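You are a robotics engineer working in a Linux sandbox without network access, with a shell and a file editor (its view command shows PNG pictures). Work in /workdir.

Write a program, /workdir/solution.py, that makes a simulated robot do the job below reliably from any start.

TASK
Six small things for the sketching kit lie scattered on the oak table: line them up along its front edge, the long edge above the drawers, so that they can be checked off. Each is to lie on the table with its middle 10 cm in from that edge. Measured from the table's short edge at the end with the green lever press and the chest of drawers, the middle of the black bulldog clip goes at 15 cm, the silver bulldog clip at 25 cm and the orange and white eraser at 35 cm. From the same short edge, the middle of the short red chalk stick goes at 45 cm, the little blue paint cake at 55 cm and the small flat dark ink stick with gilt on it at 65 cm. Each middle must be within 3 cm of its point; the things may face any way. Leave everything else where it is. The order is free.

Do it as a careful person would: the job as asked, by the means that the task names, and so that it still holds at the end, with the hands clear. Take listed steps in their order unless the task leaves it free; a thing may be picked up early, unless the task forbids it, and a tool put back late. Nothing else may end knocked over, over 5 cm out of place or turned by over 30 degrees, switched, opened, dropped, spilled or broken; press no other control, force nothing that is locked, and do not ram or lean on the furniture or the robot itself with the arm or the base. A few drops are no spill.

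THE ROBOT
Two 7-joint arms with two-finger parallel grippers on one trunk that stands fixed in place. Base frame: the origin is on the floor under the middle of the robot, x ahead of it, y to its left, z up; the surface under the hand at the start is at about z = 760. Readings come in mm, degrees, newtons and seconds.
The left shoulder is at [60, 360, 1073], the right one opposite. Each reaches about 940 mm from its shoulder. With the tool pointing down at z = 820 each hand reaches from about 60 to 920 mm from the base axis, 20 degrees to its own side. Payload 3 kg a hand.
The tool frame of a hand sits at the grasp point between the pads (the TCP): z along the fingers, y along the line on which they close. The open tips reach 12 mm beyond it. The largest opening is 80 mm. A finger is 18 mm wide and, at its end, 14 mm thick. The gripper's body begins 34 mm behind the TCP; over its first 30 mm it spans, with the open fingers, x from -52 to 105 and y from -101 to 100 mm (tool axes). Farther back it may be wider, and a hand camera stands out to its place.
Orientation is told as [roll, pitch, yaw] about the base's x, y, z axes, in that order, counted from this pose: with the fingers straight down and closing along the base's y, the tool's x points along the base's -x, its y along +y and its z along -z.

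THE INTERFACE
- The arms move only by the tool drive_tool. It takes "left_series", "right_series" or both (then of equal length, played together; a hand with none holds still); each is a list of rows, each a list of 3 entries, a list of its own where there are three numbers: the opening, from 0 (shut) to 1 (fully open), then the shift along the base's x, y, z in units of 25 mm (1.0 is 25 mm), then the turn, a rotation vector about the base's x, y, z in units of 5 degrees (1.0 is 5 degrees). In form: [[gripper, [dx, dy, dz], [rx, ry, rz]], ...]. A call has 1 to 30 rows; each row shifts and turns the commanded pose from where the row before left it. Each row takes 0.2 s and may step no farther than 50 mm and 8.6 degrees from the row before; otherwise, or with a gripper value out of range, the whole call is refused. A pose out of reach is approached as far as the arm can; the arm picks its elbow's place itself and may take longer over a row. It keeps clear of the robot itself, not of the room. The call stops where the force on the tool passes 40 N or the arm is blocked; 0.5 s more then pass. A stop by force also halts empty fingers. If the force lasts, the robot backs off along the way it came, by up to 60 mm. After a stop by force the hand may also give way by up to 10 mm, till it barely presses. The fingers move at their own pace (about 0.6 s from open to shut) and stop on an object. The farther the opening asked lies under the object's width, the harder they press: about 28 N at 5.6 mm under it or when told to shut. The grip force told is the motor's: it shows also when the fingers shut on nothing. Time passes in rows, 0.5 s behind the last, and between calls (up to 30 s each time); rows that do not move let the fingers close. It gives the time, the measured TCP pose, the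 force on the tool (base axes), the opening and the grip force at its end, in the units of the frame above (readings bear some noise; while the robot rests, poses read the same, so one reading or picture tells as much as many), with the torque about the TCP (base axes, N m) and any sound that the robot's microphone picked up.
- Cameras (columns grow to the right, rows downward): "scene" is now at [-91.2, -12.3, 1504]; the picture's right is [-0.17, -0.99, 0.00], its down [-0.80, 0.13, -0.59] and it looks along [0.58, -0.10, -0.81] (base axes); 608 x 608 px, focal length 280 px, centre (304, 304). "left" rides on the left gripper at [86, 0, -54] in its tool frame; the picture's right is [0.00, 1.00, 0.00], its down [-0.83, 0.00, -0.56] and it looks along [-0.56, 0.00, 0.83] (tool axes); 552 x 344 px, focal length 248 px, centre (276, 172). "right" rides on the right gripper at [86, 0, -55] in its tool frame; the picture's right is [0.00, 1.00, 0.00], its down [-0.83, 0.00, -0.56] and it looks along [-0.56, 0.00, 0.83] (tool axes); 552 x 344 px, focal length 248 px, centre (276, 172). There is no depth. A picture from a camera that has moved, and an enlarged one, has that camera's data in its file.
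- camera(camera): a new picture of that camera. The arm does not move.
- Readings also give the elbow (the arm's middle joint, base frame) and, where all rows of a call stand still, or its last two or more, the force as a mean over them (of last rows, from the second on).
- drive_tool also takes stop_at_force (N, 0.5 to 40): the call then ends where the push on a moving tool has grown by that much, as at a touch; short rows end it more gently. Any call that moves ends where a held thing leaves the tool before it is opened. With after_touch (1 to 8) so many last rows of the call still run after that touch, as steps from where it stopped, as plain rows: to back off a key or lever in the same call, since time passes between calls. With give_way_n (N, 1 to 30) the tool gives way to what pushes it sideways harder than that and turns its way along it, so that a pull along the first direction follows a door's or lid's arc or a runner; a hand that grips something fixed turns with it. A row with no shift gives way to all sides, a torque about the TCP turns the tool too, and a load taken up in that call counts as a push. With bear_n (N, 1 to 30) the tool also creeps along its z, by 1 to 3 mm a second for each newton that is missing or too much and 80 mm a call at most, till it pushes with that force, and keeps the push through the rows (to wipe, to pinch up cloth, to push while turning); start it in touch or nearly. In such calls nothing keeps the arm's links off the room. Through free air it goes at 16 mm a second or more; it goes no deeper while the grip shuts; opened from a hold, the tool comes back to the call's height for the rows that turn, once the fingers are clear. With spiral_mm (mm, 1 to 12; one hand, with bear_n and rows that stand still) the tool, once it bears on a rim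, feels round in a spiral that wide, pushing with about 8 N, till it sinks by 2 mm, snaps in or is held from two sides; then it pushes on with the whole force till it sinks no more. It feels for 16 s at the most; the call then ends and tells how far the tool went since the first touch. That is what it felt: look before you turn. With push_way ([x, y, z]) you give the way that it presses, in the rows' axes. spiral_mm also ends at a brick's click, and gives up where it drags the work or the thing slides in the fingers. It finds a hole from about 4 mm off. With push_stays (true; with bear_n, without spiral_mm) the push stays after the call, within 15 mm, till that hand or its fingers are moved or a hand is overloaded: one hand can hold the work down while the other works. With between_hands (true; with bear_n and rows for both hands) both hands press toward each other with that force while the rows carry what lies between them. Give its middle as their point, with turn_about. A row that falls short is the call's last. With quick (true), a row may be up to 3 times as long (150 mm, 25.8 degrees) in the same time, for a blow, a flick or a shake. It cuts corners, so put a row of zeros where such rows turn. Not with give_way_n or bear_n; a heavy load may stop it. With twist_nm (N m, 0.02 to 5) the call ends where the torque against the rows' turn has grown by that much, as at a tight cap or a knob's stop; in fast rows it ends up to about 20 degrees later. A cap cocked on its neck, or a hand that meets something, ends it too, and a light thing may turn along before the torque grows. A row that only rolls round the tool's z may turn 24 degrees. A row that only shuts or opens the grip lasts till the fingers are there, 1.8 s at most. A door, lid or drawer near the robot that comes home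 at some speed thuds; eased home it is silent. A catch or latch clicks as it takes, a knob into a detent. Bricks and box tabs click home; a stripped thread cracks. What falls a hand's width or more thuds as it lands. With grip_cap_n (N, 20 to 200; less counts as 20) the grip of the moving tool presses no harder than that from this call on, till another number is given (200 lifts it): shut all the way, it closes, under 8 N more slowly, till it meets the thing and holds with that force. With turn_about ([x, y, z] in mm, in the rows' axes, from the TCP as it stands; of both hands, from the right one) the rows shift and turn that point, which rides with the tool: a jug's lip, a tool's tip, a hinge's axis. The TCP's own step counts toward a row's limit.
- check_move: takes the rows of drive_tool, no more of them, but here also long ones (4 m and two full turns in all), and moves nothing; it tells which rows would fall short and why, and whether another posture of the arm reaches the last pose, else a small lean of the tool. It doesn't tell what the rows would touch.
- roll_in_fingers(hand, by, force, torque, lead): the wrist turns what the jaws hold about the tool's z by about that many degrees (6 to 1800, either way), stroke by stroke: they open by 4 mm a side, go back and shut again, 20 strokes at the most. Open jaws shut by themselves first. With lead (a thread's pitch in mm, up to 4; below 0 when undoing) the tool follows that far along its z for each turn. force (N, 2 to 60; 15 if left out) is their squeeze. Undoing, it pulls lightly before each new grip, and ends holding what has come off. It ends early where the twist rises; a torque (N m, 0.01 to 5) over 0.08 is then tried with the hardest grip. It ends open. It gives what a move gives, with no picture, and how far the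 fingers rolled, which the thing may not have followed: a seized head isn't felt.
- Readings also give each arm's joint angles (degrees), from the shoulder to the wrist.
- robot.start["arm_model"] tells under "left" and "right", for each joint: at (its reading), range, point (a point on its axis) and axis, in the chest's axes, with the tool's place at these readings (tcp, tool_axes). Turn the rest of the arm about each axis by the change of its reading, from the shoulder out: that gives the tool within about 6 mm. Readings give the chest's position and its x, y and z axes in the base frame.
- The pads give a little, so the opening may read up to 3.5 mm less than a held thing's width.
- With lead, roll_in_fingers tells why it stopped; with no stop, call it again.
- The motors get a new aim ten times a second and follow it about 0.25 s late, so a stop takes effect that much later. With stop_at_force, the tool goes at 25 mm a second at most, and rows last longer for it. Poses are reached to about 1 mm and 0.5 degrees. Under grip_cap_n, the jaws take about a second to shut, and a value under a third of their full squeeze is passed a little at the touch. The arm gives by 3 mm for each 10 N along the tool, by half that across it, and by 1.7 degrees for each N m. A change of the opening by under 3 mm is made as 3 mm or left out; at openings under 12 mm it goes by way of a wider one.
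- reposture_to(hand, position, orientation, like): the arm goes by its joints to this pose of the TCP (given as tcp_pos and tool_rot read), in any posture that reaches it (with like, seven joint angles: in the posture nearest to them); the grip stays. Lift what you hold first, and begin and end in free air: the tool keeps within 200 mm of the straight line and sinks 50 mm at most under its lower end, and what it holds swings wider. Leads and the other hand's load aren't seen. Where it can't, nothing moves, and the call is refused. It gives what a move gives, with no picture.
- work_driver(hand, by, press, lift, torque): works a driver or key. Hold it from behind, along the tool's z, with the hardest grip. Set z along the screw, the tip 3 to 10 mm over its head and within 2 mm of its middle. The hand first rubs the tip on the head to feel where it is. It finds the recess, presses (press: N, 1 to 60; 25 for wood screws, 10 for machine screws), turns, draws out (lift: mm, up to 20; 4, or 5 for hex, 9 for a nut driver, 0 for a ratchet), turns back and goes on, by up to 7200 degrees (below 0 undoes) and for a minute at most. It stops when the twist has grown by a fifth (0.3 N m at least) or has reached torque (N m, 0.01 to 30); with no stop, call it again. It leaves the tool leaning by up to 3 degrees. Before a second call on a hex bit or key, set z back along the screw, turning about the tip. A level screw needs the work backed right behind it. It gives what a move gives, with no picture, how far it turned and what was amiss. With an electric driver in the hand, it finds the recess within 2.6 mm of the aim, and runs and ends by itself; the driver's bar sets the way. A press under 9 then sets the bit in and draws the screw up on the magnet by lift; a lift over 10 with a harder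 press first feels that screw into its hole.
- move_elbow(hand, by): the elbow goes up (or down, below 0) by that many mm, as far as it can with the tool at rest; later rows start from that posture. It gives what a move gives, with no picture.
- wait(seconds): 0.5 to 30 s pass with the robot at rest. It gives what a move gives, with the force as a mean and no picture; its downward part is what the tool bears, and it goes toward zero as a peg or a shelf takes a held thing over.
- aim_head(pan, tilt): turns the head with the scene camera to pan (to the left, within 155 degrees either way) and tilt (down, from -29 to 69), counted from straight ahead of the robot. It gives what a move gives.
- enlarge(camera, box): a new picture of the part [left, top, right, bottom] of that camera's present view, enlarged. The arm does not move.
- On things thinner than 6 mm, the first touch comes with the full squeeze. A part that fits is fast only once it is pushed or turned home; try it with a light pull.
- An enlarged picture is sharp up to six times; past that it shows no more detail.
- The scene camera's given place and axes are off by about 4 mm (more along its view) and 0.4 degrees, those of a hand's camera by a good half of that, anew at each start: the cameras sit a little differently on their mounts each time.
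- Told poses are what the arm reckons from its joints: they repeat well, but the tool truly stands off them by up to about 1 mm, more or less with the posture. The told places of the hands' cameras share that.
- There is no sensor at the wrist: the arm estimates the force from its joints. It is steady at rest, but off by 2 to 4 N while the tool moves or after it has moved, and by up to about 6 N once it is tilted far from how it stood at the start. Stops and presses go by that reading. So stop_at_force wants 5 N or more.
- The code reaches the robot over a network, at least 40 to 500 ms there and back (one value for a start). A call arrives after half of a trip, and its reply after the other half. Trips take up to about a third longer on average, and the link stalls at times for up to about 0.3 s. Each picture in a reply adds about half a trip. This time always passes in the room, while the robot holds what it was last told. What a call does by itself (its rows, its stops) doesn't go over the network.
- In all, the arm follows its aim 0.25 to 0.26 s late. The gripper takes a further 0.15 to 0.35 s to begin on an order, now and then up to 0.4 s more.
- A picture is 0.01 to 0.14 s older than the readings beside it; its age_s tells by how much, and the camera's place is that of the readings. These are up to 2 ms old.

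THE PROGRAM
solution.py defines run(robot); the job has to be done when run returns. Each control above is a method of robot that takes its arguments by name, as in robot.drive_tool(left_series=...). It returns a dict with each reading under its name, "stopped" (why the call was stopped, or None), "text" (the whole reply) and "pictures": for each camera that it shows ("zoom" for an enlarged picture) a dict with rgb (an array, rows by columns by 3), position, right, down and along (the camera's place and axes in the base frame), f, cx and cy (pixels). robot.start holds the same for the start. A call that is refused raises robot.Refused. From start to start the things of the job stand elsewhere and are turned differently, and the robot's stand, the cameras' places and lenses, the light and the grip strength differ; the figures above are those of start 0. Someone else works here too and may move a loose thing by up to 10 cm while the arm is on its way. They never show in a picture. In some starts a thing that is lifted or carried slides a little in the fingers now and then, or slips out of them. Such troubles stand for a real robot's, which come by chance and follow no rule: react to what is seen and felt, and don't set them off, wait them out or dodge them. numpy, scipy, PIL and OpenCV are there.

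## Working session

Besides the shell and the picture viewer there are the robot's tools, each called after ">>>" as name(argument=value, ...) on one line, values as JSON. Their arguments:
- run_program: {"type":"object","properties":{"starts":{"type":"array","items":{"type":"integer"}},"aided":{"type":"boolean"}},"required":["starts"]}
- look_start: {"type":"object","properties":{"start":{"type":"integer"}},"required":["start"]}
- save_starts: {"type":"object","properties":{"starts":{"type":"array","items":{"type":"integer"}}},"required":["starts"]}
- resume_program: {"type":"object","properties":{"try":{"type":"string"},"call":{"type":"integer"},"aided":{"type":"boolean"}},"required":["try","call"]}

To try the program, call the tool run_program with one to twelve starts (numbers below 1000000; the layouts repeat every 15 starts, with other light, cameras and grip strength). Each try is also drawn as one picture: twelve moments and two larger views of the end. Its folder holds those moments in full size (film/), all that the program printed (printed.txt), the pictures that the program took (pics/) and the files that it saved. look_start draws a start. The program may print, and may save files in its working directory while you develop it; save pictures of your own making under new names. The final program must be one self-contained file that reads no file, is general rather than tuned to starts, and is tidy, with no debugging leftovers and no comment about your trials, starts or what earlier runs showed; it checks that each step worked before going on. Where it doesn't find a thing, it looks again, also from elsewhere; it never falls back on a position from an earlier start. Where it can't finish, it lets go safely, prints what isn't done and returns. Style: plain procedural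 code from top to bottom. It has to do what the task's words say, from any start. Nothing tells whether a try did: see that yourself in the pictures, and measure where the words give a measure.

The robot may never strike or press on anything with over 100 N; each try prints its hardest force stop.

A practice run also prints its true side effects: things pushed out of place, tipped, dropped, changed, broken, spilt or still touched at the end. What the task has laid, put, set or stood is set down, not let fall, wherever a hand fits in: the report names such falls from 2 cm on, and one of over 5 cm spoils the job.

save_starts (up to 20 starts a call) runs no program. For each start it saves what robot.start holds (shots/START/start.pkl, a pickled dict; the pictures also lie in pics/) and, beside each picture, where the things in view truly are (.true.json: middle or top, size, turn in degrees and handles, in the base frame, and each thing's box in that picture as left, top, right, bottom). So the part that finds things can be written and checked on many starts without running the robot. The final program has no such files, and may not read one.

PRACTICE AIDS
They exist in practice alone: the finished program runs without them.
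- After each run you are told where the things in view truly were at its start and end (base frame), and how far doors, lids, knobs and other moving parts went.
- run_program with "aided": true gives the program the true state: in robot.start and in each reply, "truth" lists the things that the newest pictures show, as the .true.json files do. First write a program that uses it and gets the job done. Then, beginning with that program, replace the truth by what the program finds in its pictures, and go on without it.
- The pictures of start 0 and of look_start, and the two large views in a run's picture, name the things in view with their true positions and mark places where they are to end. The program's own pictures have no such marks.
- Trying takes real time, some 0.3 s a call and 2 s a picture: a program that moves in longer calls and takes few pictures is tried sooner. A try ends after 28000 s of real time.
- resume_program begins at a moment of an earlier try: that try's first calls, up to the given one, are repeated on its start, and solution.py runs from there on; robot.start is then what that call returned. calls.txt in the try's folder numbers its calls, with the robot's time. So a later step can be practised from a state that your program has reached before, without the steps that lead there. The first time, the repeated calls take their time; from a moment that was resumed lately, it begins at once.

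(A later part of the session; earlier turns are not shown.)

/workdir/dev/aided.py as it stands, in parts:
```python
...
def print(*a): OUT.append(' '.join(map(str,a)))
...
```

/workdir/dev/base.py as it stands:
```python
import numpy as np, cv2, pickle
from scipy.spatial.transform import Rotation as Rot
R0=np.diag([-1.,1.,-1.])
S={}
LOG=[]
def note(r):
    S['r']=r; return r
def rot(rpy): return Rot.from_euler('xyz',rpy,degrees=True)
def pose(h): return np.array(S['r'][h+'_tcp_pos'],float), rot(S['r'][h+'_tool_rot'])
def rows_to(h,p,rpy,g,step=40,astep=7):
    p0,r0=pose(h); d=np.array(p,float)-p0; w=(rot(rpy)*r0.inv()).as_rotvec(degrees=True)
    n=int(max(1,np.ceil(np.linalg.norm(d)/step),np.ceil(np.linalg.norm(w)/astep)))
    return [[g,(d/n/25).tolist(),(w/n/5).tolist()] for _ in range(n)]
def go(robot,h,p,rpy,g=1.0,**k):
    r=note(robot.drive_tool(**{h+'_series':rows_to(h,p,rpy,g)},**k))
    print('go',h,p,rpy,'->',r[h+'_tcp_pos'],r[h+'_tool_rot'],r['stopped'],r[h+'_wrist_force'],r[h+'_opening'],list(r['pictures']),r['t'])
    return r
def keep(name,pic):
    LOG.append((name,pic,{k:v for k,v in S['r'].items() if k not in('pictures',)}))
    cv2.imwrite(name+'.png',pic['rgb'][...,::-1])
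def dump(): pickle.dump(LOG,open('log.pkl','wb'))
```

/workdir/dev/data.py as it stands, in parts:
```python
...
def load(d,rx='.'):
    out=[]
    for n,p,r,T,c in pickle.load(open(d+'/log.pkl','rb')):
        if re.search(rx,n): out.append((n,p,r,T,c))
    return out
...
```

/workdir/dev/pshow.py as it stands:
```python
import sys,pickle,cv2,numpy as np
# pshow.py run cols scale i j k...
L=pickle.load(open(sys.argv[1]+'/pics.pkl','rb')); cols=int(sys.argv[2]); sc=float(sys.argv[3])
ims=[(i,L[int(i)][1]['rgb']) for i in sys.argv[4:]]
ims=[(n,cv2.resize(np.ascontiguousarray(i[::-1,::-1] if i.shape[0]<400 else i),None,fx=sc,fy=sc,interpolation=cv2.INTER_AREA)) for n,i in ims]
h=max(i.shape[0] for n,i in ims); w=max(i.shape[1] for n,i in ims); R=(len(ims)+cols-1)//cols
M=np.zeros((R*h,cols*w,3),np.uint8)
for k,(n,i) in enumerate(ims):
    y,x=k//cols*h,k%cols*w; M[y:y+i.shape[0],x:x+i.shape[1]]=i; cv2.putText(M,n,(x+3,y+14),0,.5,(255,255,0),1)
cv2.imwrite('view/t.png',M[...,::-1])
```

```bash
cd /workdir && sed -n 322,545p dev/full.py
```

```text
def find_table(job):
    """Looks for the table's corner with the right hand, from one place after another."""
    for spot in np.array([(440, -300), (400, -450), (500, -180)]):
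        pictures = []
        for shift in ((0, 0), (0, 40), (40, 0)):
            move_over(job, "right", spot + shift, HIGH, lean=20)
            pictures.append(look(job, "right"))
        found = table_corner(pictures, job["z"])
        if found:
            job["corner"], job["yaw"] = found
            return True
    return False


def feel_table(job):
    """Finds the table's height by a light touch on a bare spot at its edge."""
    known = [thing["at"] for thing in job["things"].values() if thing["at"] is not None]
    spots = [to_base(job, 25, along) for along in range(100, 350, 50)]
    spot = max(spots, key=lambda s: min([120] + [distance(s, at) for at in known]))
    hand = choose_hand(job, spot[1])
    tips_down = np.array([*spot, job["z"] + TIP])
    move(job, hand, tips_down + 50 * UP, attitude(0, 0), 20)
    if move(job, hand, tips_down + 9 * UP, attitude(0, 0), 20, step=5, stop_at_force=7):
        move(job, hand, tips_down - 12 * UP, attitude(0, 0), 20, step=0.75, stop_at_force=5)
    if job["now"]["stopped"] and job["now"][hand + "_wrist_force"][2] > -3:
        job["z"] = pose(job, hand)[0][2] - TIP
    rise(job, hand, 70, 20)


# ---------------------------------------------------------------- finding the things

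def colour_maps(picture, z):
    """For each colour, how well each pixel fits it."""
    logs = np.log(cv2.GaussianBlur(picture["rgb"].astype(np.float32), (0, 0), 0.8) + 12)
    tone = logs @ TONE
    warm = picture["seen"] & (logs[..., 0] - logs[..., 2] > 0.15)
    samples = (tone[warm] if warm.sum() > 1000 else tone.reshape(-1, 3))[::7]
    oak = np.median(samples, 0)
    for _ in range(5):
        oak = np.average(samples, 0, np.exp(-0.5 * (((samples - oak) / COLOURS["oak"][1]) ** 2).sum(1)) + 1e-9)
    tone -= oak
    maps = {colour: np.exp(-0.5 * (((tone - np.float32(mean)) / np.float32(spread)) ** 2).sum(2))
            for colour, (mean, spread) in COLOURS.items()}
    # Paper has the colour of bright steel, but comes in sheets much larger than a clip.
    _, labels, stats, _ = cv2.connectedComponentsWithStats((maps["paper"] > 0.1).astype(np.uint8))
    mm_per_pixel = (picture["position"][2] - z) / -picture["along"][2] / picture["f"]
    sheets = (labels > 0) & (stats[labels, cv2.CC_STAT_AREA] * mm_per_pixel ** 2 > 2500)
    maps["steel"] *= ~ndimage.binary_dilation(sheets, iterations=3)
    return maps


def evidence(picture, colours, z):
    """How surely each pixel shows one of these colours rather than oak or something else."""
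    if "colours" not in picture:
        picture["colours"] = colour_maps(picture, z)
    fit = np.max([picture["colours"][colour] for colour in colours], 0)
    return fit / (fit + picture["colours"]["oak"] + 0.03)


def fit_outline(picture, signs, parts, z, middle, yaws, reach, step):
    """The best match of a shape's outline within reach of middle: (score, x, y, yaw)."""
    half = int((np.abs(np.vstack(parts)).max() + 22) / step)
    margin = half + int(reach / step)
    low = middle - margin * step
    plans = [from_above(picture, sign, z, low, 2 * margin + 1, step) for sign in signs]
    eye = picture["position"] - [*middle, z]
    band = cv2.getStructuringElement(cv2.MORPH_ELLIPSE, (2 * int(4 / step) + 1,) * 2)
    best = (-1.0, *middle, 0.0)
    for yaw in yaws:
        masks = []
        for part in parts:
            corners = turned(part, yaw)
            shadow = eye[:2] + (corners[:, :2] - eye[:2]) * (eye[2] / (eye[2] - corners[:, 2:]))
            hull = cv2.convexHull(np.round((shadow[:, ::-1] / step + half) * 16).astype(np.int32))
            masks.append(cv2.fillConvexPoly(np.zeros((2 * half + 1,) * 2, np.float32), hull, 1, shift=4))
        whole = np.max(masks, 0)
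        rings = [cv2.dilate(mask, band) * (1 - whole) for mask in masks]
        area, around = np.sum(masks) + 1, np.sum(rings) + 1
        score = sum(cv2.matchTemplate(plan, mask / area - ring / around, cv2.TM_CCORR)
                    for plan, mask, ring in zip(plans, masks, rings))
        at = np.unravel_index(score.argmax(), score.shape)
        best = max(best, (float(score[at]), *(low + (np.array(at) + half) * step), yaw))
    return best


def sightings(picture, name, z, near, within):
    """What looks like a thing in a picture, within some distance of a spot; the best match first."""
    parts = THINGS[name]["parts"]
    signs = [(evidence(picture, colours, z) - 0.4) * picture["seen"] for colours in THINGS[name]["looks"]]
    low = near - within - 40
    marked = from_above(picture, evidence(picture, THINGS[name]["mark"], z) * picture["seen"], z + 6, low, within + 40, 2)
    blobs = cv2.GaussianBlur(marked, (0, 0), 3) - cv2.GaussianBlur(marked, (0, 0), 12)
    peaks = np.argwhere((blobs == ndimage.maximum_filter(blobs, 15)) & (blobs > 0.04))
    found = []
    for peak in sorted(peaks, key=lambda p: -blobs[tuple(p)])[:10]:
        score, *at, yaw = fit_outline(picture, signs, parts, z, low + 2.0 * peak, range(0, 360, 10), 28, 1.5)
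        if score > 0.25 and np.abs(at - near).max() < within:
            score, *at, yaw = fit_outline(picture, signs, parts, z, np.array(at), yaw + np.arange(-9, 10, 1.5), 4, 0.5)
            spine = at + turned(np.outer(np.linspace(-0.45, 0.45, 40), [size(name)[0], 0]), yaw)
            share = ndimage.map_coordinates(marked, ((spine - low) / 2).T, order=1).mean()
            found.append(dict(score=score * min(1, share / 0.2), at=np.array(at), yaw=yaw))
    return sorted(found, key=lambda sighting: -sighting["score"])


def spot_thing(job, picture, name, near, within):
    """Notes where a thing lies, if the picture shows it plainly near that spot."""
    thing, found = job["things"][name], sightings(picture, name, job["z"], near, within)
    if not found or found[0]["score"] < thing["sure"]:
        return False
    thing.update(at=found[0]["at"], yaw=found[0]["yaw"], lost=False)
    return True


def look_down(job, hand, spot):
    """Takes a close look at a spot, and notes the things around it. Gives the picture and their names."""
    move_over(job, hand, spot - [50, 0], LOOK_HEIGHT)
    picture = look(job, hand)
    around = [name for name, thing in job["things"].items() if not thing["lost"] and distance(thing["at"], spot) < 190]
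    return picture, [name for name in around if spot_thing(job, picture, name, job["things"][name]["at"], 110)]


def wide_views(job, camera):
    """Enlarged pictures of the table with their middles, from the head or from a hand high over it."""
    if camera == "scene":
        for hand in SIDE:
            park(job, hand)
        job["now"] = job["robot"].aim_head(pan=0, tilt=48)
        spots, times = [to_base(job, 230, along) for along in (150, 450, 750)], 4
    else:
        along = 620 if camera == "left" else 200
        park(job, "right" if camera == "left" else "left")
        move_over(job, camera, to_base(job, 100, along), HIGH)
        spots, times = [to_base(job, u, along + v) for u in (130, 400) for v in (-130, 130)], 2
    picture = look(job, camera)
    return [(look_closer(job, camera, picture, spot, times), spot) for spot in spots]


def candidates(job, views, name):
    """The few best distinct sightings of a thing in these views."""
    found = [s for picture, spot in views for s in sightings(picture, name, job["z"], spot, 350) if s["score"] > 0.3]
    distinct = []
    for sighting in sorted(found, key=lambda s: -s["score"]):
        if all(distance(sighting["at"], other["at"]) > 30 for other in distinct):
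            distinct.append(sighting)
    return distinct[:3]


def survey(job):
    """Takes a first look at all the things with the head camera."""
    views = wide_views(job, "scene")
    for name, thing in job["things"].items():
        found = candidates(job, views, name)
        if found and found[0]["score"] > thing["sure"]:
            thing.update(at=found[0]["at"], yaw=found[0]["yaw"], lost=False)


def search(job, name):
    """Looks all over the table for a lost thing, and checks each likeness from straight above."""
    for camera in ("scene", "left", "right"):
        for sighting in candidates(job, wide_views(job, camera), name):
            hand = choose_hand(job, sighting["at"][1])
            park(job, hand)
            move_over(job, hand, sighting["at"] - [60, 0], HIGH)
            picture = look_closer(job, hand, look(job, hand), sighting["at"], 2)
            found = spot_thing(job, picture, name, sighting["at"], 40)
            park(job, hand)
            if found:
                return True
    # A thing that has tipped over matches its outline less well, so ask for less where it was last seen.
    thing = job["things"][name]
    thing.update(sure=max(0.8 * thing["sure"], 0.35), lost=thing["at"] is None)
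    return not thing["lost"]


def check_row(job):
    """Looks at the whole row from close by. A thing that isn't where it was last seen counts as lost."""
    for along in (250, 550):
        spot = to_base(job, INWARD + 30, along)
        _, seen = look_down(job, choose_hand(job, spot[1]), spot)
        for name, thing in job["things"].items():
            if name not in seen and not thing["lost"] and distance(thing["at"], spot) < 130:
                thing["lost"] = True


# ---------------------------------------------------------------- the room around a thing

def texture(picture):
    """The fine detail of a picture in each colour, without soft shadows."""
    logs = np.log(picture["rgb"].astype(np.float32) + 12)
    return (cv2.GaussianBlur(logs, (0, 0), 0.7) - cv2.GaussianBlur(logs, (0, 0), 3)) * picture["clear"][..., None]


def table_slip(main, other, z):
    """The small shift of the table's plane between two pictures that the told poses leave over."""
    to_plane = np.linalg.inv(plane_to_pixels(main, z))
    first, second = (np.clip(texture(p).mean(2) * 400 + 128, 0, 255).astype(np.uint8) for p in (main, other))
    second = warped(second, plane_to_pixels(other, z) @ to_plane, first.shape)
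    here = (np.argwhere(main["clear"][::10, ::10])[:, ::-1] * 10).astype(np.float32)
    there, found, _ = cv2.calcOpticalFlowPyrLK(first, second, here, None, winSize=(15, 15), maxLevel=1)
    here, there = (mapped(to_plane, points[found[:, 0] > 0]) for points in (here, there))
    slip = cv2.estimateAffinePartial2D(here, there, ransacReprojThreshold=0.35)[0] if len(here) > 50 else None
    return np.eye(3) if slip is None else np.vstack([slip, [0, 0, 1]])


def pixel_heights(main, others, z):
    """How far over the table each pixel of the main picture lies (0 where unsure), from views beside it."""
    def window(image):
        return cv2.GaussianBlur(image[..., 0] + image[..., 1] + image[..., 2], (0, 0), 2.0)

    heights = np.r_[-1.5:30:1.5, 30:125:2.0]
    first = texture(main)
    energy = window(first * first) + 3e-4
    fit = np.zeros((len(heights), *energy.shape), np.float32)
    for other in others:
        second, slip = texture(other), table_slip(main, other, z)
        for level, height in zip(fit, z + heights):
            warp = plane_to_pixels(other, height) @ slip @ np.linalg.inv(plane_to_pixels(main, height))
            moved = warped(second, warp, energy.shape)
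            level += window(first * moved) / np.sqrt(energy * (window(moved * moved) + 3e-4)) / len(others)
    best = fit.max(0)
    raised = ndimage.binary_opening((best > 0.7) & (best > fit[:3].max(0) + 0.06), iterations=2)
    levels, _ = cv2.filterSpeckles((fit.argmax(0) * raised).astype(np.int16), 0, 200, 2)
    return heights[levels].clip(0)
```

>>> resume_program(try="007_start15", call=42, aided=true)

```text
start 15: the program ran to its end; ended at 81 s after 2 calls; force stops 0; side effects: clip tipped; picture: runs/008_start15/film.png
truly, at the start (base frame, mm): bulldog clip middle [527.0, -161.0, 765.0], turned -137.0 degrees; oak table front strip top [525.0, 400.0, 760.0], turned -90.0 degrees; bulldog clip middle [607.0, -361.0, 765.0], turned -133.0 degrees; eraser middle [562.0, 102.0, 766.0], turned -90.0 degrees; red chalk middle [595.0, 118.0, 764.0], turned -90.0 degrees; cobalt blue cake middle [619.0, 257.0, 764.0], turned -47.0 degrees; gilt ink stick middle [884.0, 274.0, 764.0], turned -90.0 degrees; embosser lever middle [767.0, -260.0, 969.0], turned to -0.0 degrees (shut 0.0, open 50.0); bulldog clip jaw middle [609.0, -358.0, 771.0], turned to -0.0 degrees (shut 0.0, open 32.0); blotted card middle [708.0, -290.0, 761.0], turned -87.0 degrees; embossing die middle [832.0, -260.0, 817.0], slid to 0.0 (shut 0.0, open 12.0); bulldog clip jaw middle [530.0, -159.0, 771.0], turned to -0.0 degrees (shut 0.0, open 32.0); quill pen middle [734.0, 389.0, 763.0], turned -91.0 degrees; brown pencil stub middle [746.0, 383.0, 762.0], turned -92.0 degrees; fine red brush middle [759.0, 389.0, 761.0], turned -91.0 degrees; dip pen middle [775.0, 378.0, 764.0], turned -90.0 degrees
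truly, at the end (base frame, mm): bulldog clip middle [537.0, -210.0, 767.0], turned 29.0 degrees; oak table front strip top [525.0, 400.0, 760.0], turned -90.0 degrees; bulldog clip middle [607.0, -361.0, 765.0], turned -133.0 degrees; eraser middle [562.0, 102.0, 766.0], turned -90.0 degrees; red chalk middle [595.0, 118.0, 764.0], turned -90.0 degrees; cobalt blue cake middle [619.0, 257.0, 764.0], turned -47.0 degrees; gilt ink stick middle [884.0, 274.0, 764.0], turned -90.0 degrees; bulldog clip jaw middle [536.0, -210.0, 761.0], turned to -0.0 degrees (shut 0.0, open 32.0); bulldog clip jaw middle [609.0, -358.0, 771.0], turned to -0.0 degrees (shut 0.0, open 32.0); blotted card middle [708.0, -290.0, 761.0], turned -87.0 degrees; embosser lever middle [767.0, -260.0, 969.0], turned to -0.0 degrees (shut 0.0, open 50.0); embossing die middle [832.0, -260.0, 817.0], slid to 0.0 (shut 0.0, open 12.0); small presentation card middle [805.0, -110.0, 761.0], turned -84.0 degrees; trial card middle [715.0, 15.0, 761.0], turned -94.0 degrees; supply drawer middle [632.0, 50.0, 665.0], slid to 0.0 (shut 0.0, open 320.0); seal paste lid middle [885.0, -30.0, 783.0], turned -90.0 degrees
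truly, parts that move: embosser lever turns from 0 (shut) to 50 (open) degrees: -0 at the start, -0 to -0 on the way, -0 at the end; bulldog clip jaw turns from 0 (shut) to 32 (open) degrees: -0 at the start, -0 to -0 on the way, -0 at the end; embossing die slides from 0 (shut) to 12 (open) mm: 0 at the start, 0 to 0 on the way, 0 at the end; bulldog clip jaw turns from 0 (shut) to 32 (open) degrees: -0 at the start, -0 to -0 on the way, -0 at the end; supply drawer slides from 0 (shut) to 320 (open) mm: 0 at the start, 0 to 0 on the way, 0 at the end; bulldog clip jaw turns from 0 (shut) to 32 (open) degrees: -0 at the start, -0 to -0 on the way, -0 at the end; bulldog clip jaw turns from 0 (shut) to 32 (open) degrees: -0 at the start, -0 to -0 on the way, -0 at the end; bulldog clip jaw turns from 0 (shut) to 32 (open) degrees: -0 at the start, -0 to -0 on the way, -0 at the end
t: 78.6
left_tcp_pos: [380.2, 430.1, 1080.7]
left_tool_rot: [0.0, -0.1, -0.1]
left_wrist_force: [-0.3, 0.5, -0.7]
left_torque: [-0.04, -0.03, -0.15]
left_opening: 80.0
left_grip_force: 0.1
left_joint angles: [-4.1, -41.4, -7.4, 154.6, -5.3, 66.6, -7.7]
left_elbow: [-88.0, 360.0, 1364.0]
right_tcp_pos: [506.1, -251.3, 803.3]
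right_tool_rot: [0.3, -0.3, 0.2]
right_wrist_force: [1.1, -0.1, -1.6]
righ
0.0
[('bulldog clip', [537.0, -210.0, 767.0], 29.0, 154), ('bulldog clip', [607.0, -361.0, 765.0], -133.0, 0), ('bulldog clip jaw', [536.0, -210.0, 761.0], None, None), ('bulldog clip jaw', [609.0, -358.0, 771.0], None, None)]
```

```bash
cd /workdir && grep -n -B8 -A8 "left the tool" runs/007_start15/out.txt | cut -c1-260; sed -n 34,46p runs/007_start15/calls.txt | cut -c1-200
```

```text
69-      move  right [534.7, -156.4, 796.6] [0.0, 0.0, 43.0] 44.00  -> True at [534.3, -156.1, 796.7] F [-1.0, -0.3, -2.2] op 43.6 t 68.9 
70-    /hover -> True
71-    move  right [534.7, -156.4, 774.1] [0.0, 0.0, 43.0] 44.00 {step=2 stop_at_force=6} -> True at [534.6, -156.1, 774.3] F [-0.9, -0.1, -1.6] op 43.6 t 72.2 
72-    drive {grip_cap_n=25} -> None at [534.6, -156.2, 774.4] F [-0.8, -0.1, -1.5] op 31.3 t 73.8 
73-    move  right [534.7, -156.4, 802.1] [0.0, 0.0, 43.0] 0 {step=10} -> True at [534.4, -156.0, 801.7] F [-0.2, 0.1, -0.9] op 31.3 t 75.3 
74-  /pick_up -> True
75-  put_down  right black bulldog clip {hold=-8 spin=180 lean=0 width=32.00 opening=44.00 room=30.00 cost=0.21} 
76-    move  right [534.4, -156.0, 802.1] [-0.0, -0.0, 43.0] 0 {step=10} -> True at [534.3, -156.0, 801.6] F [-0.2, 0.0, -1.0] op 31.3 t 76.4 
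77:    move  right [506.4, -250.8, 802.1] [0.0, 0.0, 0.0] 0 {step=25} -> True at [506.3, -251.3, 803.1] F [1.1, -0.1, -1.6] op 24.1 t 78.6 stopped in row 8 (right hand): the held thing left the tool; the commanded pose is now the
78-    move  right [506.3, -251.3, 774.1] [0.0, -0.0, 0.0] 0 {step=2 stop_at_force=6} -> True at [506.3, -251.4, 774.7] F [0.5, 0.3, -0.6] op 0.0 t 82.5 
79-    move  right [506.3, -251.4, 835.3] [0.0, -0.0, 0.0] 44.00 {step=20} -> True at [506.0, -251.4, 834.8] F [-0.1, 0.1, -0.9] op 44.3 t 85.5 
80-  /put_down -> None
81-  move  right [448.3, -251.4, 910.3] [0.0, 0.0, 0.0]  -> True at [449.2, -251.2, 910.7] F [0.1, -0.4, -0.7] op 80.0 t 87.0 
82-  pic 15 right
83-  sightings  black bulldog clip 760.30 [498.3, -251.4] 110  -> [{score=0.81 at=[539.8, -209.4] yaw=28.50} {score=0.81 at=[539.8, -209.4] yaw=28.50}]
84-  sightings  silver bulldog clip 760.30 [603.9, -356.8] 110  -> [{score=0.40 at=[610.9, -355.8] yaw=137.00} {score=0.03 at=[701.9, -303.8] yaw=142.50}]
85-/work_on -> None
--
105-      move  left [561.4, 100.2, 796.6] [0.0, 0.0, 0.0] 74.00  -> True at [561.4, 99.7, 796.0] F [-0.4, 1.3, 0.6] op 74.0 t 108.5 
106-    /hover -> True
107-    move  left [561.4, 100.2, 774.1] [0.0, 0.0, 0.0] 74.00 {step=2 stop_at_force=6} -> True at [561.2, 99.9, 774.5] F [-0.2, 0.1, 1.0] op 74.0 t 111.6 
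108-    drive {grip_cap_n=25} -> None at [561.2, 99.8, 774.6] F [-0.6, -0.2, -1.3] op 61.4 t 113.6 
109-    move  left [561.4, 100.2, 802.1] [0.0, 0.0, 0.0] 0 {step=10} -> True at [562.3, 100.0, 801.9] F [0.0, 0.5, -0.8] op 61.4 t 115.1 
110-  /pick_up -> True
111-  put_down  left eraser {hold=0 spin=90 lean=0 width=62.00 opening=74.00 room=18.00 cost=1.70} 
112-    move  left [562.3, 100.0, 802.1] [-0.0, -0.0, -0.0] 0 {step=10} -> True at [562.2, 100.1, 801.8] F [-0.1, 0.3, -0.5] op 61.4 t 116.2 
113:    move  left [498.4, -50.8, 802.1] [0.0, 0.0, 0.0] 0 {step=25} -> True at [497.9, -50.7, 802.1] F [0.3, 0.6, -0.3] op 56.4 t 118.8 stopped in row 8 (left hand): the held thing left the tool; the commanded pose is now the 
114-    move  left [497.9, -50.7, 774.1] [-0.0, -0.0, 0.0] 0 {step=2 stop_at_force=6} -> False at [497.8, -51.1, 784.2] F [0.2, 0.6, 0.4] op 0.0 t 121.8 stopped in row 12 (left hand): the force on the tool changed by as much as was asked; the 
115-    move  left [497.9, -51.1, 835.3] [-0.0, 0.0, 0.0] 74.00 {step=20} -> True at [498.0, -50.8, 834.9] F [0.3, 1.0, -0.3] op 73.8 t 124.9 
116-  /put_down -> None
117-  move  left [447.8, -51.1, 910.3] [0.0, 0.0, 0.0]  -> True at [447.7, -50.5, 910.4] F [-0.3, 0.1, -0.4] op 79.8 t 126.4 
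118-  pic 20 left
119-  sightings  black bulldog clip 760.30 [539.8, -209.4] 110  -> [{score=0.79 at=[536.3, -211.4] yaw=28.50} {score=0.79 at=[536.3, -211.4] yaw=28.50}]
120-  sightings  eraser 760.30 [497.8, -51.1] 110  -> [{score=0.81 at=[497.8, -49.1] yaw=271.50}]
121-/work_on -> None
--
134-    hover  left red chalk {hold=0 spin=0 lean=0 width=7.50 opening=19.50 room=30.00 cost=0.71} 
135-      move  left [504.2, 115.6, 835.3] [0.0, 0.0, -92.0] 19.50  -> True at [504.1, 115.9, 834.5] F [-1.3, 1.1, -0.4] op 20.0 t 139.4 
136-      move  left [594.4, 116.7, 800.6] [0.0, 0.0, -92.0] 19.50 {step=5 stop_at_force=10} -> True at [594.1, 116.5, 801.1] F [-1.4, 0.7, -0.2] op 20.0 t 144.3 
137-      pic 24 left
138-      sightings  red chalk 760.30 [594.4, 116.7] 12  -> [{score=0.73 at=[593.9, 116.2] yaw=270.00} {score=0.73 at=[593.9, 116.2] yaw=270.00}]
139-      move  left [593.9, 116.2, 796.6] [0.0, 0.0, -90.0] 19.50  -> True at [594.0, 115.3, 796.3] F [0.3, 0.4, 0.9] op 20.0 t 146.1 
140-    /hover -> True
141-    move  left [593.9, 116.2, 774.1] [0.0, 0.0, -90.0] 19.50 {step=2 stop_at_force=6} -> True at [593.9, 117.0, 774.5] F [-0.7, 0.4, 0.6] op 20.0 t 149.4 
142:    drive {grip_cap_n=25} -> None at [594.0, 116.9, 774.4] F [0.1, 0.3, -1.1] op 0.0 t 151.0 stopped in row 1 (left hand): the held thing left the tool; the commanded pose is now the 
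143-    move  left [594.0, 116.7, 835.3] [-0.0, 0.0, -90.0] 19.50 {step=20} -> True at [593.9, 117.3, 835.5] F [-1.7, 0.5, -1.3] op 20.0 t 154.1 
144-  /pick_up -> False
145-/work_on -> None
146-work_on  blue paint cake False 
147-  move  left [567.9, 255.7, 910.3] [0.0, 0.0, 0.0]  -> True at [568.1, 254.7, 910.5] F [-0.8, 0.2, 0.2] op 80.0 t 157.6 
148-  pic 25 left
149-  sightings  red chalk 760.30 [593.9, 116.2] 110  -> [{score=0.00 at=[592.9, 117.2] yaw=270.00} {score=0.00 at=[592.9, 117.2] yaw=270.00}]
150-  sightings  blue paint cake 760.30 [617.9, 255.7] 110  -> [{score=0.82 at=[618.4, 255.7] yaw=313.00}]
34 62.0 s drive_tool
35 67.2 s drive_tool
36 67.4 s camera
37 68.9 s drive_tool
38 72.2 s drive_tool
39 73.8 s drive_tool
40 75.3 s drive_tool
41 76.4 s drive_tool
42 78.6 s drive_tool
43 82.5 s drive_tool
44 83.8 s drive_tool
45 85.5 s drive_tool
46 87.0 s drive_tool
```

```bash
cd /workdir && ls runs/007_start15 runs/005_start1; cat runs/007_start15/printed.txt | head; grep -n "grip_cap\|def grab\|def pick" dev/aided.py dev/base.py; for d in runs/005_start* runs/006*; do echo $d; grep -i "chalk" $d/printed.txt | cut -c1-200 | head -4; done; grep -l "left the tool" runs/*/*.txt
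```

```text
runs/005_start1:
calls.txt
film
film.png
log.pkl
out.txt
pics
printed.txt
solution.py

runs/007_start15:
calls.txt
film
film.png
out.txt
pics
pics.pkl
printed.txt
solution.py
z 760.3 corner [398.4, -400.8] 0.00 {left=0.00 right=0.38} tries [2, 1, 1, 9, 1, 2] slides [0, 0, 0, 0, 0, 0] blocked [0, 0, 0, 1, 0, 0]
Not lined up: red chalk.
dev/aided.py:107:        r=note(robot.drive_tool(**{h+'_series':[[0,[0,0,0],[0,0,0]]]},grip_cap_n=25)); print('  shut',r[h+'_tcp_pos'],r[h+'_opening'],r[h+'_grip_force'],r[h+'_wrist_force'],r['stopped'])
runs/005_start0
6 {'black': [-1.0, 0.0], 'silver': [0.0, 0.0], 'eraser': [0.0, 0.0], 'chalk': [-1.0, -1.0], 'cake': [1.0, 0.0], 'ink': [0.0, -1.0]}
runs/005_start1
6 {'black': [0.0, 1.0], 'silver': [1.0, 0.0], 'eraser': [0.0, 0.0], 'chalk': [0.0, 0.0], 'cake': [1.0, 4.0], 'ink': [1.0, 0.0]}
runs/005_start10
6 {'black': [0.0, 0.0], 'silver': [0.0, 0.0], 'eraser': [2.0, -1.0], 'chalk': [0.0, 0.0], 'cake': [0.0, 0.0], 'ink': [0.0, 1.0]}
runs/005_start11
6 {'black': [1.0, -1.0], 'silver': [0.0, 0.0], 'eraser': [0.0, 1.0], 'chalk': [0.0, 0.0], 'cake': [0.0, 0.0], 'ink': [0.0, -1.0]}
runs/005_start12
6 {'black': [-1.0, -1.0], 'silver': [0.0, 0.0], 'eraser': [0.0, -1.0], 'chalk': [-1.0, 0.0], 'cake': [1.0, -1.0], 'ink': [0.0, -2.0]}
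runs/005_start3
7 {'black': [0.0, -1.0], 'silver': [-1.0, 0.0], 'eraser': [0.0, 0.0], 'chalk': [0.0, -1.0], 'cake': [1.0, -1.0], 'ink': [1.0, 0.0]}
runs/005_start4
6 {'black': [1.0, 0.0], 'silver': [0.0, -1.0], 'eraser': [0.0, 0.0], 'chalk': [0.0, 1.0], 'cake': [0.0, -1.0], 'ink': [0.0, -2.0]}
runs/005_start5
6 {'black': [0.0, 0.0], 'silver': [1.0, 1.0], 'eraser': [1.0, 0.0], 'chalk': [-1.0, 0.0], 'cake': [0.0, 0.0], 'ink': [1.0, 0.0]}
runs/005_start6
7 {'black': [0.0, 2.0], 'silver': [3.0, -7.0], 'eraser': [-1.0, -1.0], 'chalk': [0.0, 0.0], 'cake': [0.0, -1.0], 'ink': [0.0, -2.0]}
runs/005_start7
6 {'black': [1.0, 0.0], 'silver': [1.0, -1.0], 'eraser': [1.0, 1.0], 'chalk': [2.0, 0.0], 'cake': [1.0, 0.0], 'ink': [0.0, 0.0]}
runs/005_start8
6 {'black': [0.0, 0.0], 'silver': [0.0, 0.0], 'eraser': [0.0, 0.0], 'chalk': [0.0, 0.0], 'cake': [-1.0, 0.0], 'ink': [0.0, 1.0]}
runs/005_start9
6 {'black': [-1.0, 0.0], 'silver': [0.0, 0.0], 'eraser': [0.0, 0.0], 'chalk': [0.0, 0.0], 'cake': [-1.0, 0.0], 'ink': [1.0, 0.0]}
runs/006_start0
{'stopped': None, 'text': 'every row is in reach', 'every row is in reach': '', 'truth': [{'name': 'bulldog clip', 'centre': [527.0, -161.0, 765.0], 'size': [44.0, 32.0, 10.0], 'yaw': -137.0, 'tilt': 
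{'stopped': None, 'text': 'left hand would fall short: row 1 (row 1: the arm is stretched; short by 33.0 mm and 0.0 degrees; no clear posture reaches the last pose from here; it does with the tool tur
{'stopped': None, 'text': 'left hand would fall short: row 1 (row 1: the arm is stretched; short by 190.0 mm and 0.0 degrees; no clear posture reaches the last pose from here)', 'left hand would fall 
{'stopped': None, 'text': 'every row is in reach', 'every row is in reach': '', 'truth': [{'name': 'bulldog clip', 'centre': [527.0, -161.0, 765.0], 'size': [44.0, 32.0, 10.0], 'yaw': -137.0, 'tilt': 
runs/005_start6/out.txt
runs/007_start15/out.txt
```

```bash
cd /workdir && cat dev/aided.py | head -150; cat dev/base.py | head -80
```

```text
import numpy as np, cv2, pickle
from scipy.spatial.transform import Rotation as Rot
S={'truth':{}}
import builtins
OUT=[]
def print(*a): OUT.append(' '.join(map(str,a)))
LOG=[]
SIZE={'black':(44,32,22),'silver':(44,32,22),'eraser':(62,22,12),'chalk':(62,8,8),'cake':(24,16,8),'ink':(48,11,7)}
ALONG=dict(black=150,silver=250,eraser=350,chalk=450,cake=550,ink=650)
NAMES={'eraser':'eraser','red chalk':'chalk','cobalt blue cake':'cake','gilt ink stick':'ink'}
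def truth(r):
    t=r.get('truth')
    if not t: return
    if isinstance(t,dict): t=t['things']
    T=S['truth']; clips=[]
    for x in t:
        if x['name'] in NAMES:
            k=NAMES[x['name']]; T[k]=(np.array(x['centre']),x['yaw']+(90 if k=='ink' else 0),x.get('tilt'))
        if x['name']=='bulldog clip': clips.append(x)
        if x['name']=='oak table front strip': S['corner']=np.array(x['top'][:2])-[120,800]
    if len(clips)==2:
        for k,x in zip(('black','silver'),clips): T[k]=(np.array(x['centre']),x['yaw'],x.get('tilt'))
    elif clips and 'black' in T:
        x=clips[0]; k=S.get('held') if S.get('held') in('black','silver') and np.linalg.norm(np.array(x['centre'][:2])-pose(S['hand'])[0][:2])<30 else min(('black','silver'),key=lambda k:np.linalg.norm(T[k][0]-x['centre']))
        T[k]=(np.array(x['centre']),x['yaw'],x.get('tilt'))
def note(r):
    S['r']=r; truth(r); return r
def rot(rpy): return Rot.from_euler('xyz',rpy,degrees=True)
def pose(h): return np.array(S['r'][h+'_tcp_pos'],float), rot(S['r'][h+'_tool_rot'])
def rows_to(h,p,rpy,g,step=40,astep=7,n=1):
    p0,r0=pose(h); d=np.array(p,float)-p0; w=(rot(rpy)*r0.inv()).as_rotvec(degrees=True)
    n=int(max(n,np.ceil(np.linalg.norm(d)/step),np.ceil(np.linalg.norm(w)/astep)))
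    return [[g,(d/n/25).tolist(),(w/n/5).tolist()] for _ in range(n)]
def go(robot,h,p,rpy,g=1.0,step=40,n=1,say=False,**k):
    r=note(robot.drive_tool(**{h+'_series':rows_to(h,p,rpy,g,step,n=n)},**k))
    e=np.array(r[h+'_tcp_pos'])-p
    if say or r['stopped'] or np.linalg.norm(e)>3: print('  go',h,np.round(p,1),np.round(rpy),'err',e.round(1),r[h+'_tool_rot'],r['stopped'],'F',r[h+'_wrist_force'],'open',r[h+'_opening'],r[h+'_grip_force'],r['t'])
    return r
def keep(name,pic):
    LOG.append((name,pic,{k:v for k,v in S['r'].items() if k not in('pictures','truth','text')},dict(S['truth']),S.get('corner')))
def shot(robot,cam,name):
    r=robot.camera(camera=cam); truth(r); keep(name,r['pictures'][cam]); return r['pictures'][cam]
def proj(pic,P):
    d=np.array(P,float)-pic['position']; z=d@pic['along']
    return np.array([pic['cx']+pic['f']*(d@pic['right'])/z,pic['cy']+pic['f']*(d@pic['down'])/z])
def zoom(robot,cam,pic,P,k,name):
    u,v=proj(pic,P) if len(P)==3 else P; H,W=pic['rgb'].shape[:2]; w,h=W/k,H/k
    l=np.clip(u-w/2,0,W-w); t=np.clip(v-h/2,0,H-h)
    z=robot.enlarge(camera=cam,box=[int(l),int(t),int(l+w),int(t+h)]); truth(z); keep(name,z['pictures']['zoom'])
PARK={'left':[380,430,1080],'right':[380,-430,1080]}
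def survey(robot,tag):
    for h,(x,y) in (('right',(440,-300)),('left',(580,200))):
        o='left' if h=='right' else 'right'
        go(robot,o,PARK[o],[0,0,0])
        for i,(dx,dy) in enumerate([(40,0),(0,40),(0,0)]):
            go(robot,h,[x+dx,y+dy,1100],[0,20,0]); pic=shot(robot,h,f'{tag}_{h}{i}')
        for i,c in enumerate([(138,86),(414,86),(138,258),(414,258)]): zoom(robot,h,pic,c,2,f'{tag}_{h}_z{i}')
    go(robot,'left',PARK['left'],[0,0,0])
    note(robot.aim_head(pan=0,tilt=48)); pic=shot(robot,'scene',f'{tag}_scene')
    for i,P in enumerate([(550,-300,760),(550,0,760),(650,250,760)]): zoom(robot,'scene',pic,P,4,f'{tag}_scene_z{i}')
def run(robot):
    note(robot.start)
    for h in ('right','left'):
        p=pose(h)[0]; go(robot,h,[min(p[0],450),p[1],p[2]+40],[0,0,0])
    survey(robot,'sv')
    T=S['truth']; print(T,S['corner'])
    goal={k:S['corner']+[100,a] for k,a in ALONG.items()}
    todo=list(ALONG); tries=0
    while todo and tries<12:
        tries+=1
        k=max(todo,key=lambda k:min([70]+[np.linalg.norm(T[o][0][:2]-goal[k]) for o in todo if o!=k]))
        c,yaw,_=T[k]
        h='left' if c[1]+goal[k][1]>-60 else 'right'; o='left' if h=='right' else 'right'; S['hand']=h
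        if np.linalg.norm(pose(o)[0]-PARK[o])>10: go(robot,o,PARK[o],[0,0,0])
        print(k,h,c,yaw)
        offs=[(0,35),(0,-35),(-35,0),(0,0)] if k=='ink' else [(0,35),(-35,0),(0,0)]
        for i,(dx,dy) in enumerate(offs):
            go(robot,h,[min(c[0]-15,820)+dx,c[1]+dy,910],[0,0,0]); pic=shot(robot,h,f'{tries}_{k}_st{i}')
            if k=='ink' or i==len(offs)-1: zoom(robot,h,pic,c,2,f'{tries}_{k}_stz{i}')
        for again in range(3):
            c,yaw,_=T[k]; L,W,H=SIZE[k]; off=0; tilt=0; width=W; margin=12
            if k in('black','silver'): off=-8
            if k=='eraser' and abs(T['chalk'][0][0]-c[0])<45 and abs(T['chalk'][0][1]-c[1])<45: yaw+=90; width=L
            lo=-135 if h=='left' else -45
            if k in('black','silver'): lo=-90
            gy=(yaw-lo)%180+lo
            u,v=c[:2]-S['corner']
            at=c[:2]+off*np.array([np.cos(np.radians(T[k][1])),np.sin(np.radians(T[k][1]))])
            if k=='ink':
                gy=(yaw+90)%180-90
                if u>360: tilt=-20; margin=6; at=c[:2]-[np.clip(u-440,4,16),0]
            rpy=[0,tilt,gy]; g=(width+margin)/80
            go(robot,h,[at[0]-(20 if tilt else 0),at[1],835],rpy,g)
            pic=shot(robot,h,f'{tries}_{k}_hov{again}'); zoom(robot,h,pic,c,3,f'{tries}_{k}_hovz{again}')
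            if np.linalg.norm(T[k][0]-c)<2: break
            print('MOVED',k,c,T[k])
        if k=='ink' and 722-(v+5.5)<20 and 370<u<470:
            go(robot,h,[*at,790],rpy,0,say=True)
            go(robot,h,[*at,772],rpy,0,step=2,say=True,stop_at_force=5)
            r=note(robot.drive_tool(**{h+'_series':[[0,[0,0,0],[0,0,0]]]*2+[[0,[0,-0.1,0],[0,0,0]]]*10},bear_n=5)); print('drag',r[h+'_tcp_pos'],r[h+'_wrist_force'],r['stopped'])
            go(robot,h,pose(h)[0]+[0,0,50],rpy,0); shot(robot,h,f'{tries}_{k}_dragged'); print(T[k]); continue
        go(robot,h,[*at,800],rpy,g,say=True)
        r=go(robot,h,[*at,780],rpy,g,say=True,stop_at_force=8)
        r=go(robot,h,[*at,766],rpy,g,step=1.5,say=True,stop_at_force=5)
        z=pose(h)[0][2]+1.5
        go(robot,h,[*at,z],rpy,g,say=True)
        r=note(robot.drive_tool(**{h+'_series':[[0,[0,0,0],[0,0,0]]]},grip_cap_n=25)); print('  shut',r[h+'_tcp_pos'],r[h+'_opening'],r[h+'_grip_force'],r[h+'_wrist_force'],r['stopped'])
        S['held']=k
        r=go(robot,h,[*at,z+30],rpy,0,step=15,say=True); shot(robot,h,f'{tries}_{k}_held'); print('  held',T[k])
        d=rot([0,0,-gy]).apply([*(c[:2]-at),0])[:2]; to=goal[k]-d
        if not r['stopped']: r=go(robot,h,[*to,z+30],[0,tilt,0],0,step=25,say=True)
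        if not r['stopped']:
            shot(robot,h,f'{tries}_{k}_carried'); print('  carried',T[k])
            r=go(robot,h,[*to,z],[0,tilt,0],0,step=5,say=True,stop_at_force=6)
        p,q=pose(h); e=q.as_euler('xyz',degrees=True)
        r=note(robot.drive_tool(**{h+'_series':[[g,[0,0,0],[0,0,0]]]})); print('  open',r[h+'_opening'])
        go(robot,h,p+[0,0,70],e,g,step=20)
        pic=shot(robot,h,f'{tries}_{k}_put'); S['held']=None; zoom(robot,h,pic,T[k][0],3,f'{tries}_{k}_putz')
        print('  put',T[k],goal[k])
        if np.linalg.norm(T[k][0][:2]-goal[k])<15: todo.remove(k)
    survey(robot,'end')
    print({k:(T[k][0][:2]-goal[k]).tolist() for k in goal})
    pickle.dump(LOG,open('log.pkl','wb')); open('out.txt','w').write('\n'.join(OUT)); builtins.print(tries,OUT[-1])
import numpy as np, cv2, pickle
from scipy.spatial.transform import Rotation as Rot
R0=np.diag([-1.,1.,-1.])
S={}
LOG=[]
def note(r):
    S['r']=r; return r
def rot(rpy): return Rot.from_euler('xyz',rpy,degrees=True)
def pose(h): return np.array(S['r'][h+'_tcp_pos'],float), rot(S['r'][h+'_tool_rot'])
def rows_to(h,p,rpy,g,step=40,astep=7):
    p0,r0=pose(h); d=np.array(p,float)-p0; w=(rot(rpy)*r0.inv()).as_rotvec(degrees=True)
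    n=int(max(1,np.ceil(np.linalg.norm(d)/step),np.ceil(np.linalg.norm(w)/astep)))
    return [[g,(d/n/25).tolist(),(w/n/5).tolist()] for _ in range(n)]
def go(robot,h,p,rpy,g=1.0,**k):
    r=note(robot.drive_tool(**{h+'_series':rows_to(h,p,rpy,g)},**k))
    print('go',h,p,rpy,'->',r[h+'_tcp_pos'],r[h+'_tool_rot'],r['stopped'],r[h+'_wrist_force'],r[h+'_opening'],list(r['pictures']),r['t'])
    return r
def keep(name,pic):
    LOG.append((name,pic,{k:v for k,v in S['r'].items() if k not in('pictures',)}))
    cv2.imwrite(name+'.png',pic['rgb'][...,::-1])
def dump(): pickle.dump(LOG,open('log.pkl','wb'))
```

```bash
cd /workdir && for d in runs/005_start* runs/004*; do echo -n "$d: "; awk '/^(black|silver|eraser|chalk|cake|ink) /{k=$1} /shut/{n=split($0,a,"] "); split(a[2],b," "); printf "%s %s/%s  ", k,b[1],b[2]}' $d/out.txt 2>/dev/null; echo; done; grep -B6 -A8 "left the tool" runs/005_start6/out.txt | cut -c1-250; python3 - <<'E'
import pickle
L=pickle.load(open('runs/007_start15/pics.pkl','rb'))
for i in (23,24,25): print({k:v for k,v in L[i][2].items() if 'grip' in k or 'open' in k})
E
python3 dev/pshow.py runs/007_start15 2 1.2 24 25
```

```text
runs/005_start0: black 31.3/25.1  silver 31.3/25.3  eraser 61.3/25.1  chalk 6.5/25.4  cake 14.7/24.8  ink 9.9/22.3  
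runs/005_start1: black 31.4/21.8  silver 31.4/22.4  eraser 61.3/22.0  chalk 6.4/39.3  cake 14.6/22.1  ink 9.8/26.8  
runs/005_start10: black 31.2/23.5  silver 31.2/23.0  eraser 21.4/22.4  chalk 6.6/24.6  cake 14.8/25.0  ink 9.8/23.1  
runs/005_start11: black 31.3/21.8  silver 31.3/22.1  eraser 21.2/20.9  chalk 6.5/25.0  cake 14.8/22.2  ink 9.5/23.6  
runs/005_start12: black 31.4/22.5  silver 31.4/23.1  eraser 21.3/22.0  chalk 6.7/25.1  cake 14.8/21.4  ink 9.5/26.4  
runs/005_start3: black 31.3/22.2  silver 31.5/22.0  eraser 21.3/24.6  chalk 6.5/27.1  cake 14.8/24.7  ink 0.0/10.0  ink 9.8/24.3  
runs/005_start4: black 31.4/23.4  silver 31.4/23.1  eraser 21.4/23.1  chalk 6.3/26.4  cake 14.9/20.1  ink 9.6/22.3  
runs/005_start5: black 31.4/20.0  silver 31.4/21.1  eraser 21.3/20.8  chalk 6.7/26.9  cake 14.8/22.3  ink 9.9/22.4  
runs/005_start6: black 31.6/20.4  silver 31.6/19.8  eraser 21.4/20.1  chalk 7.0/20.4  cake 14.8/20.3  ink 9.4/20.1  
runs/005_start7: black 31.4/23.5  silver 31.4/22.6  eraser 21.4/21.4  chalk 6.3/36.6  cake 14.9/23.2  ink 9.6/24.9  
runs/005_start8: black 31.2/24.6  silver 31.2/24.5  eraser 21.3/24.9  chalk 6.5/37.0  cake 14.8/24.1  ink 9.9/24.3  
runs/005_start9: black 31.2/23.3  silver 31.4/22.9  eraser 21.4/23.3  chalk 6.7/23.4  cake 14.9/23.3  ink 9.6/23.3  
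runs/004_start2: 
  go right [ 545.4 -389.5  780. ] [ 0.  0. 34.] err [-1.1 -0.  -0.4] [0.1, -0.1, 34.1] None F [0.4, -0.6, 1.4] open 44.1 0.2 56.3
  go right [ 545.4 -389.5  766. ] [ 0.  0. 34.] err [-0.2 -0.2  6.2] [0.1, 0.0, 34.1] stopped in row 7 (right hand): the force on the tool passed its limit at 40 N (the readings are from after the stop); the commanded pose is now the measured one F [
  go right [ 545.4 -389.5  773.7] [ 0.  0. 34.] err [-0.5 -0.   0.1] [0.1, -0.1, 34.1] None F [0.6, -0.2, 0.9] open 44.1 0.1 59.1
  shut [544.9, -389.5, 773.7] 31.6 19.8 [0.6, -0.1, 0.9] None
  go right [ 545.4 -389.5  803.7] [ 0.  0. 34.] err [ 0.3  0.1 -0.1] [0.1, 0.0, 34.1] None F [-0.3, 0.5, -0.4] open 31.6 20.0 61.7
  held (array([ 552., -385.,  795.]), 34.0, 0)
  go right [ 497.  -200.   803.7] [0 0 0] err [-0.3  0.2  0. ] [-0.4, 0.1, -0.3] stopped in row 8 (right hand): the held thing left the tool; the commanded pose is now the measured one F [-0.5, -0.3, 0.2] open 0.0 15.1 64.5
  open 44.1
  put (array([ 508., -207.,  765.]), 22.0, 0) [ 505. -200.]
eraser left [625.  70. 766.] -90.0
  go left [625.  70. 800.] [  0.   0. -90.] err [0.3 0.  0.3] [-0.1, -0.2, -89.8] None F [1.4, 0.6, -0.5] open 33.5 0.1 82.3
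  go left [625.  70. 780.] [  0.   0. -90.] err [-0.5 -0.2 -0.6] [0.2, 0.1, -90.1] None F [2.7, 0.0, 0.1] open 33.5 0.0 83.8
  go left [625.  70. 766.] [  0.   0. -90.] err [ 0.6 -0.2  6.5] [0.1, 0.1, -90.2] stopped in row 8 (left hand): the force on the tool changed by as much as was asked; the commanded pose now lies on the row's line, as far along as the tool got F [2.2
  go left [625.  70. 774.] [  0.   0. -90.] err [-0.2 -0.5 -0.5] [0.2, 0.1, -90.2] None F [2.4, 2.2, -1.0] open 33.5 0.1 86.8
  shut [624.9, 69.5, 773.4] 21.4 20.1 [2.2, 1.9, 0.1] None
{'left_opening': 79.8, 'left_grip_force': 0.0, 'right_opening': 80.0, 'right_grip_force': 0.1}
{'left_opening': 20.0, 'left_grip_force': 0.0, 'right_opening': 80.0, 'right_grip_force': 0.0}
{'left_opening': 80.0, 'left_grip_force': 0.1, 'right_opening': 80.0, 'right_grip_force': 0.1}
```

View /workdir/view/t.png

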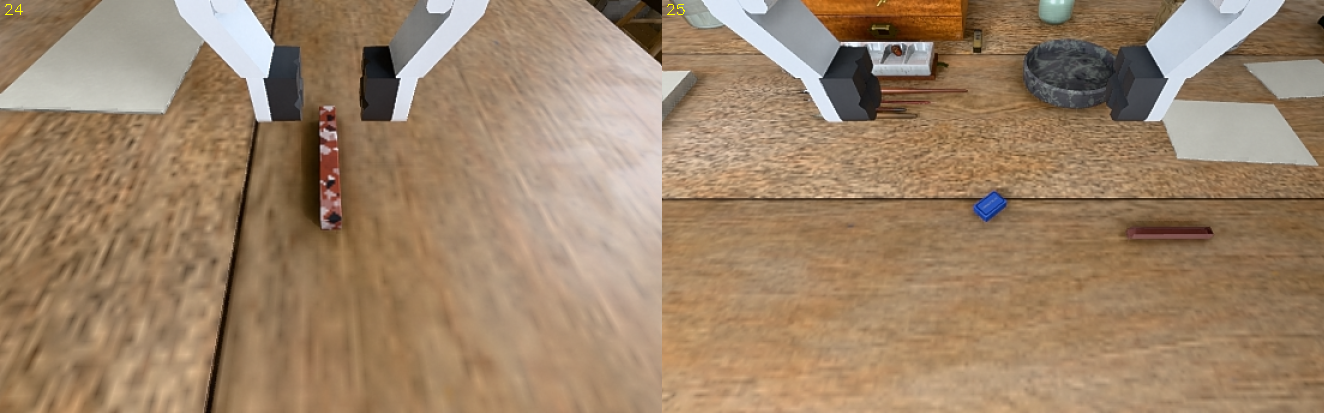

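```bash
cd /workdir && grep -n "149.4\|151.0" runs/007_start15/calls.txt; cat > solution.py <<'E'
import numpy as np
S=[[0,0,0],[0,0,0]]
def run(robot):
    def g(mm,n=1,**k):
        r=robot.drive_tool(left_series=[[mm/80,*S]]*n,**k); return r
    for cap in (20,25,200):
        out=[]
        for mm in (6.0,5.5,5.0,4.0,3.0):
            g(19.5,grip_cap_n=cap)
            r=g(mm,grip_cap_n=cap); r2=robot.wait(seconds=0.6)
            out.append((mm,r['left_opening'],r['left_grip_force'],r2['left_grip_force'],r['stopped'] and 'STOP'))
        print(cap,out)
    out=[]
    for i in range(6):
        g(19.5+i*0.7,grip_cap_n=20); r=g(0,grip_cap_n=20); out.append((r['left_opening'],r['left_grip_force']))
    print(out)
E
```

```text
81:81 149.4 s drive_tool
82:82 151.0 s drive_tool
```

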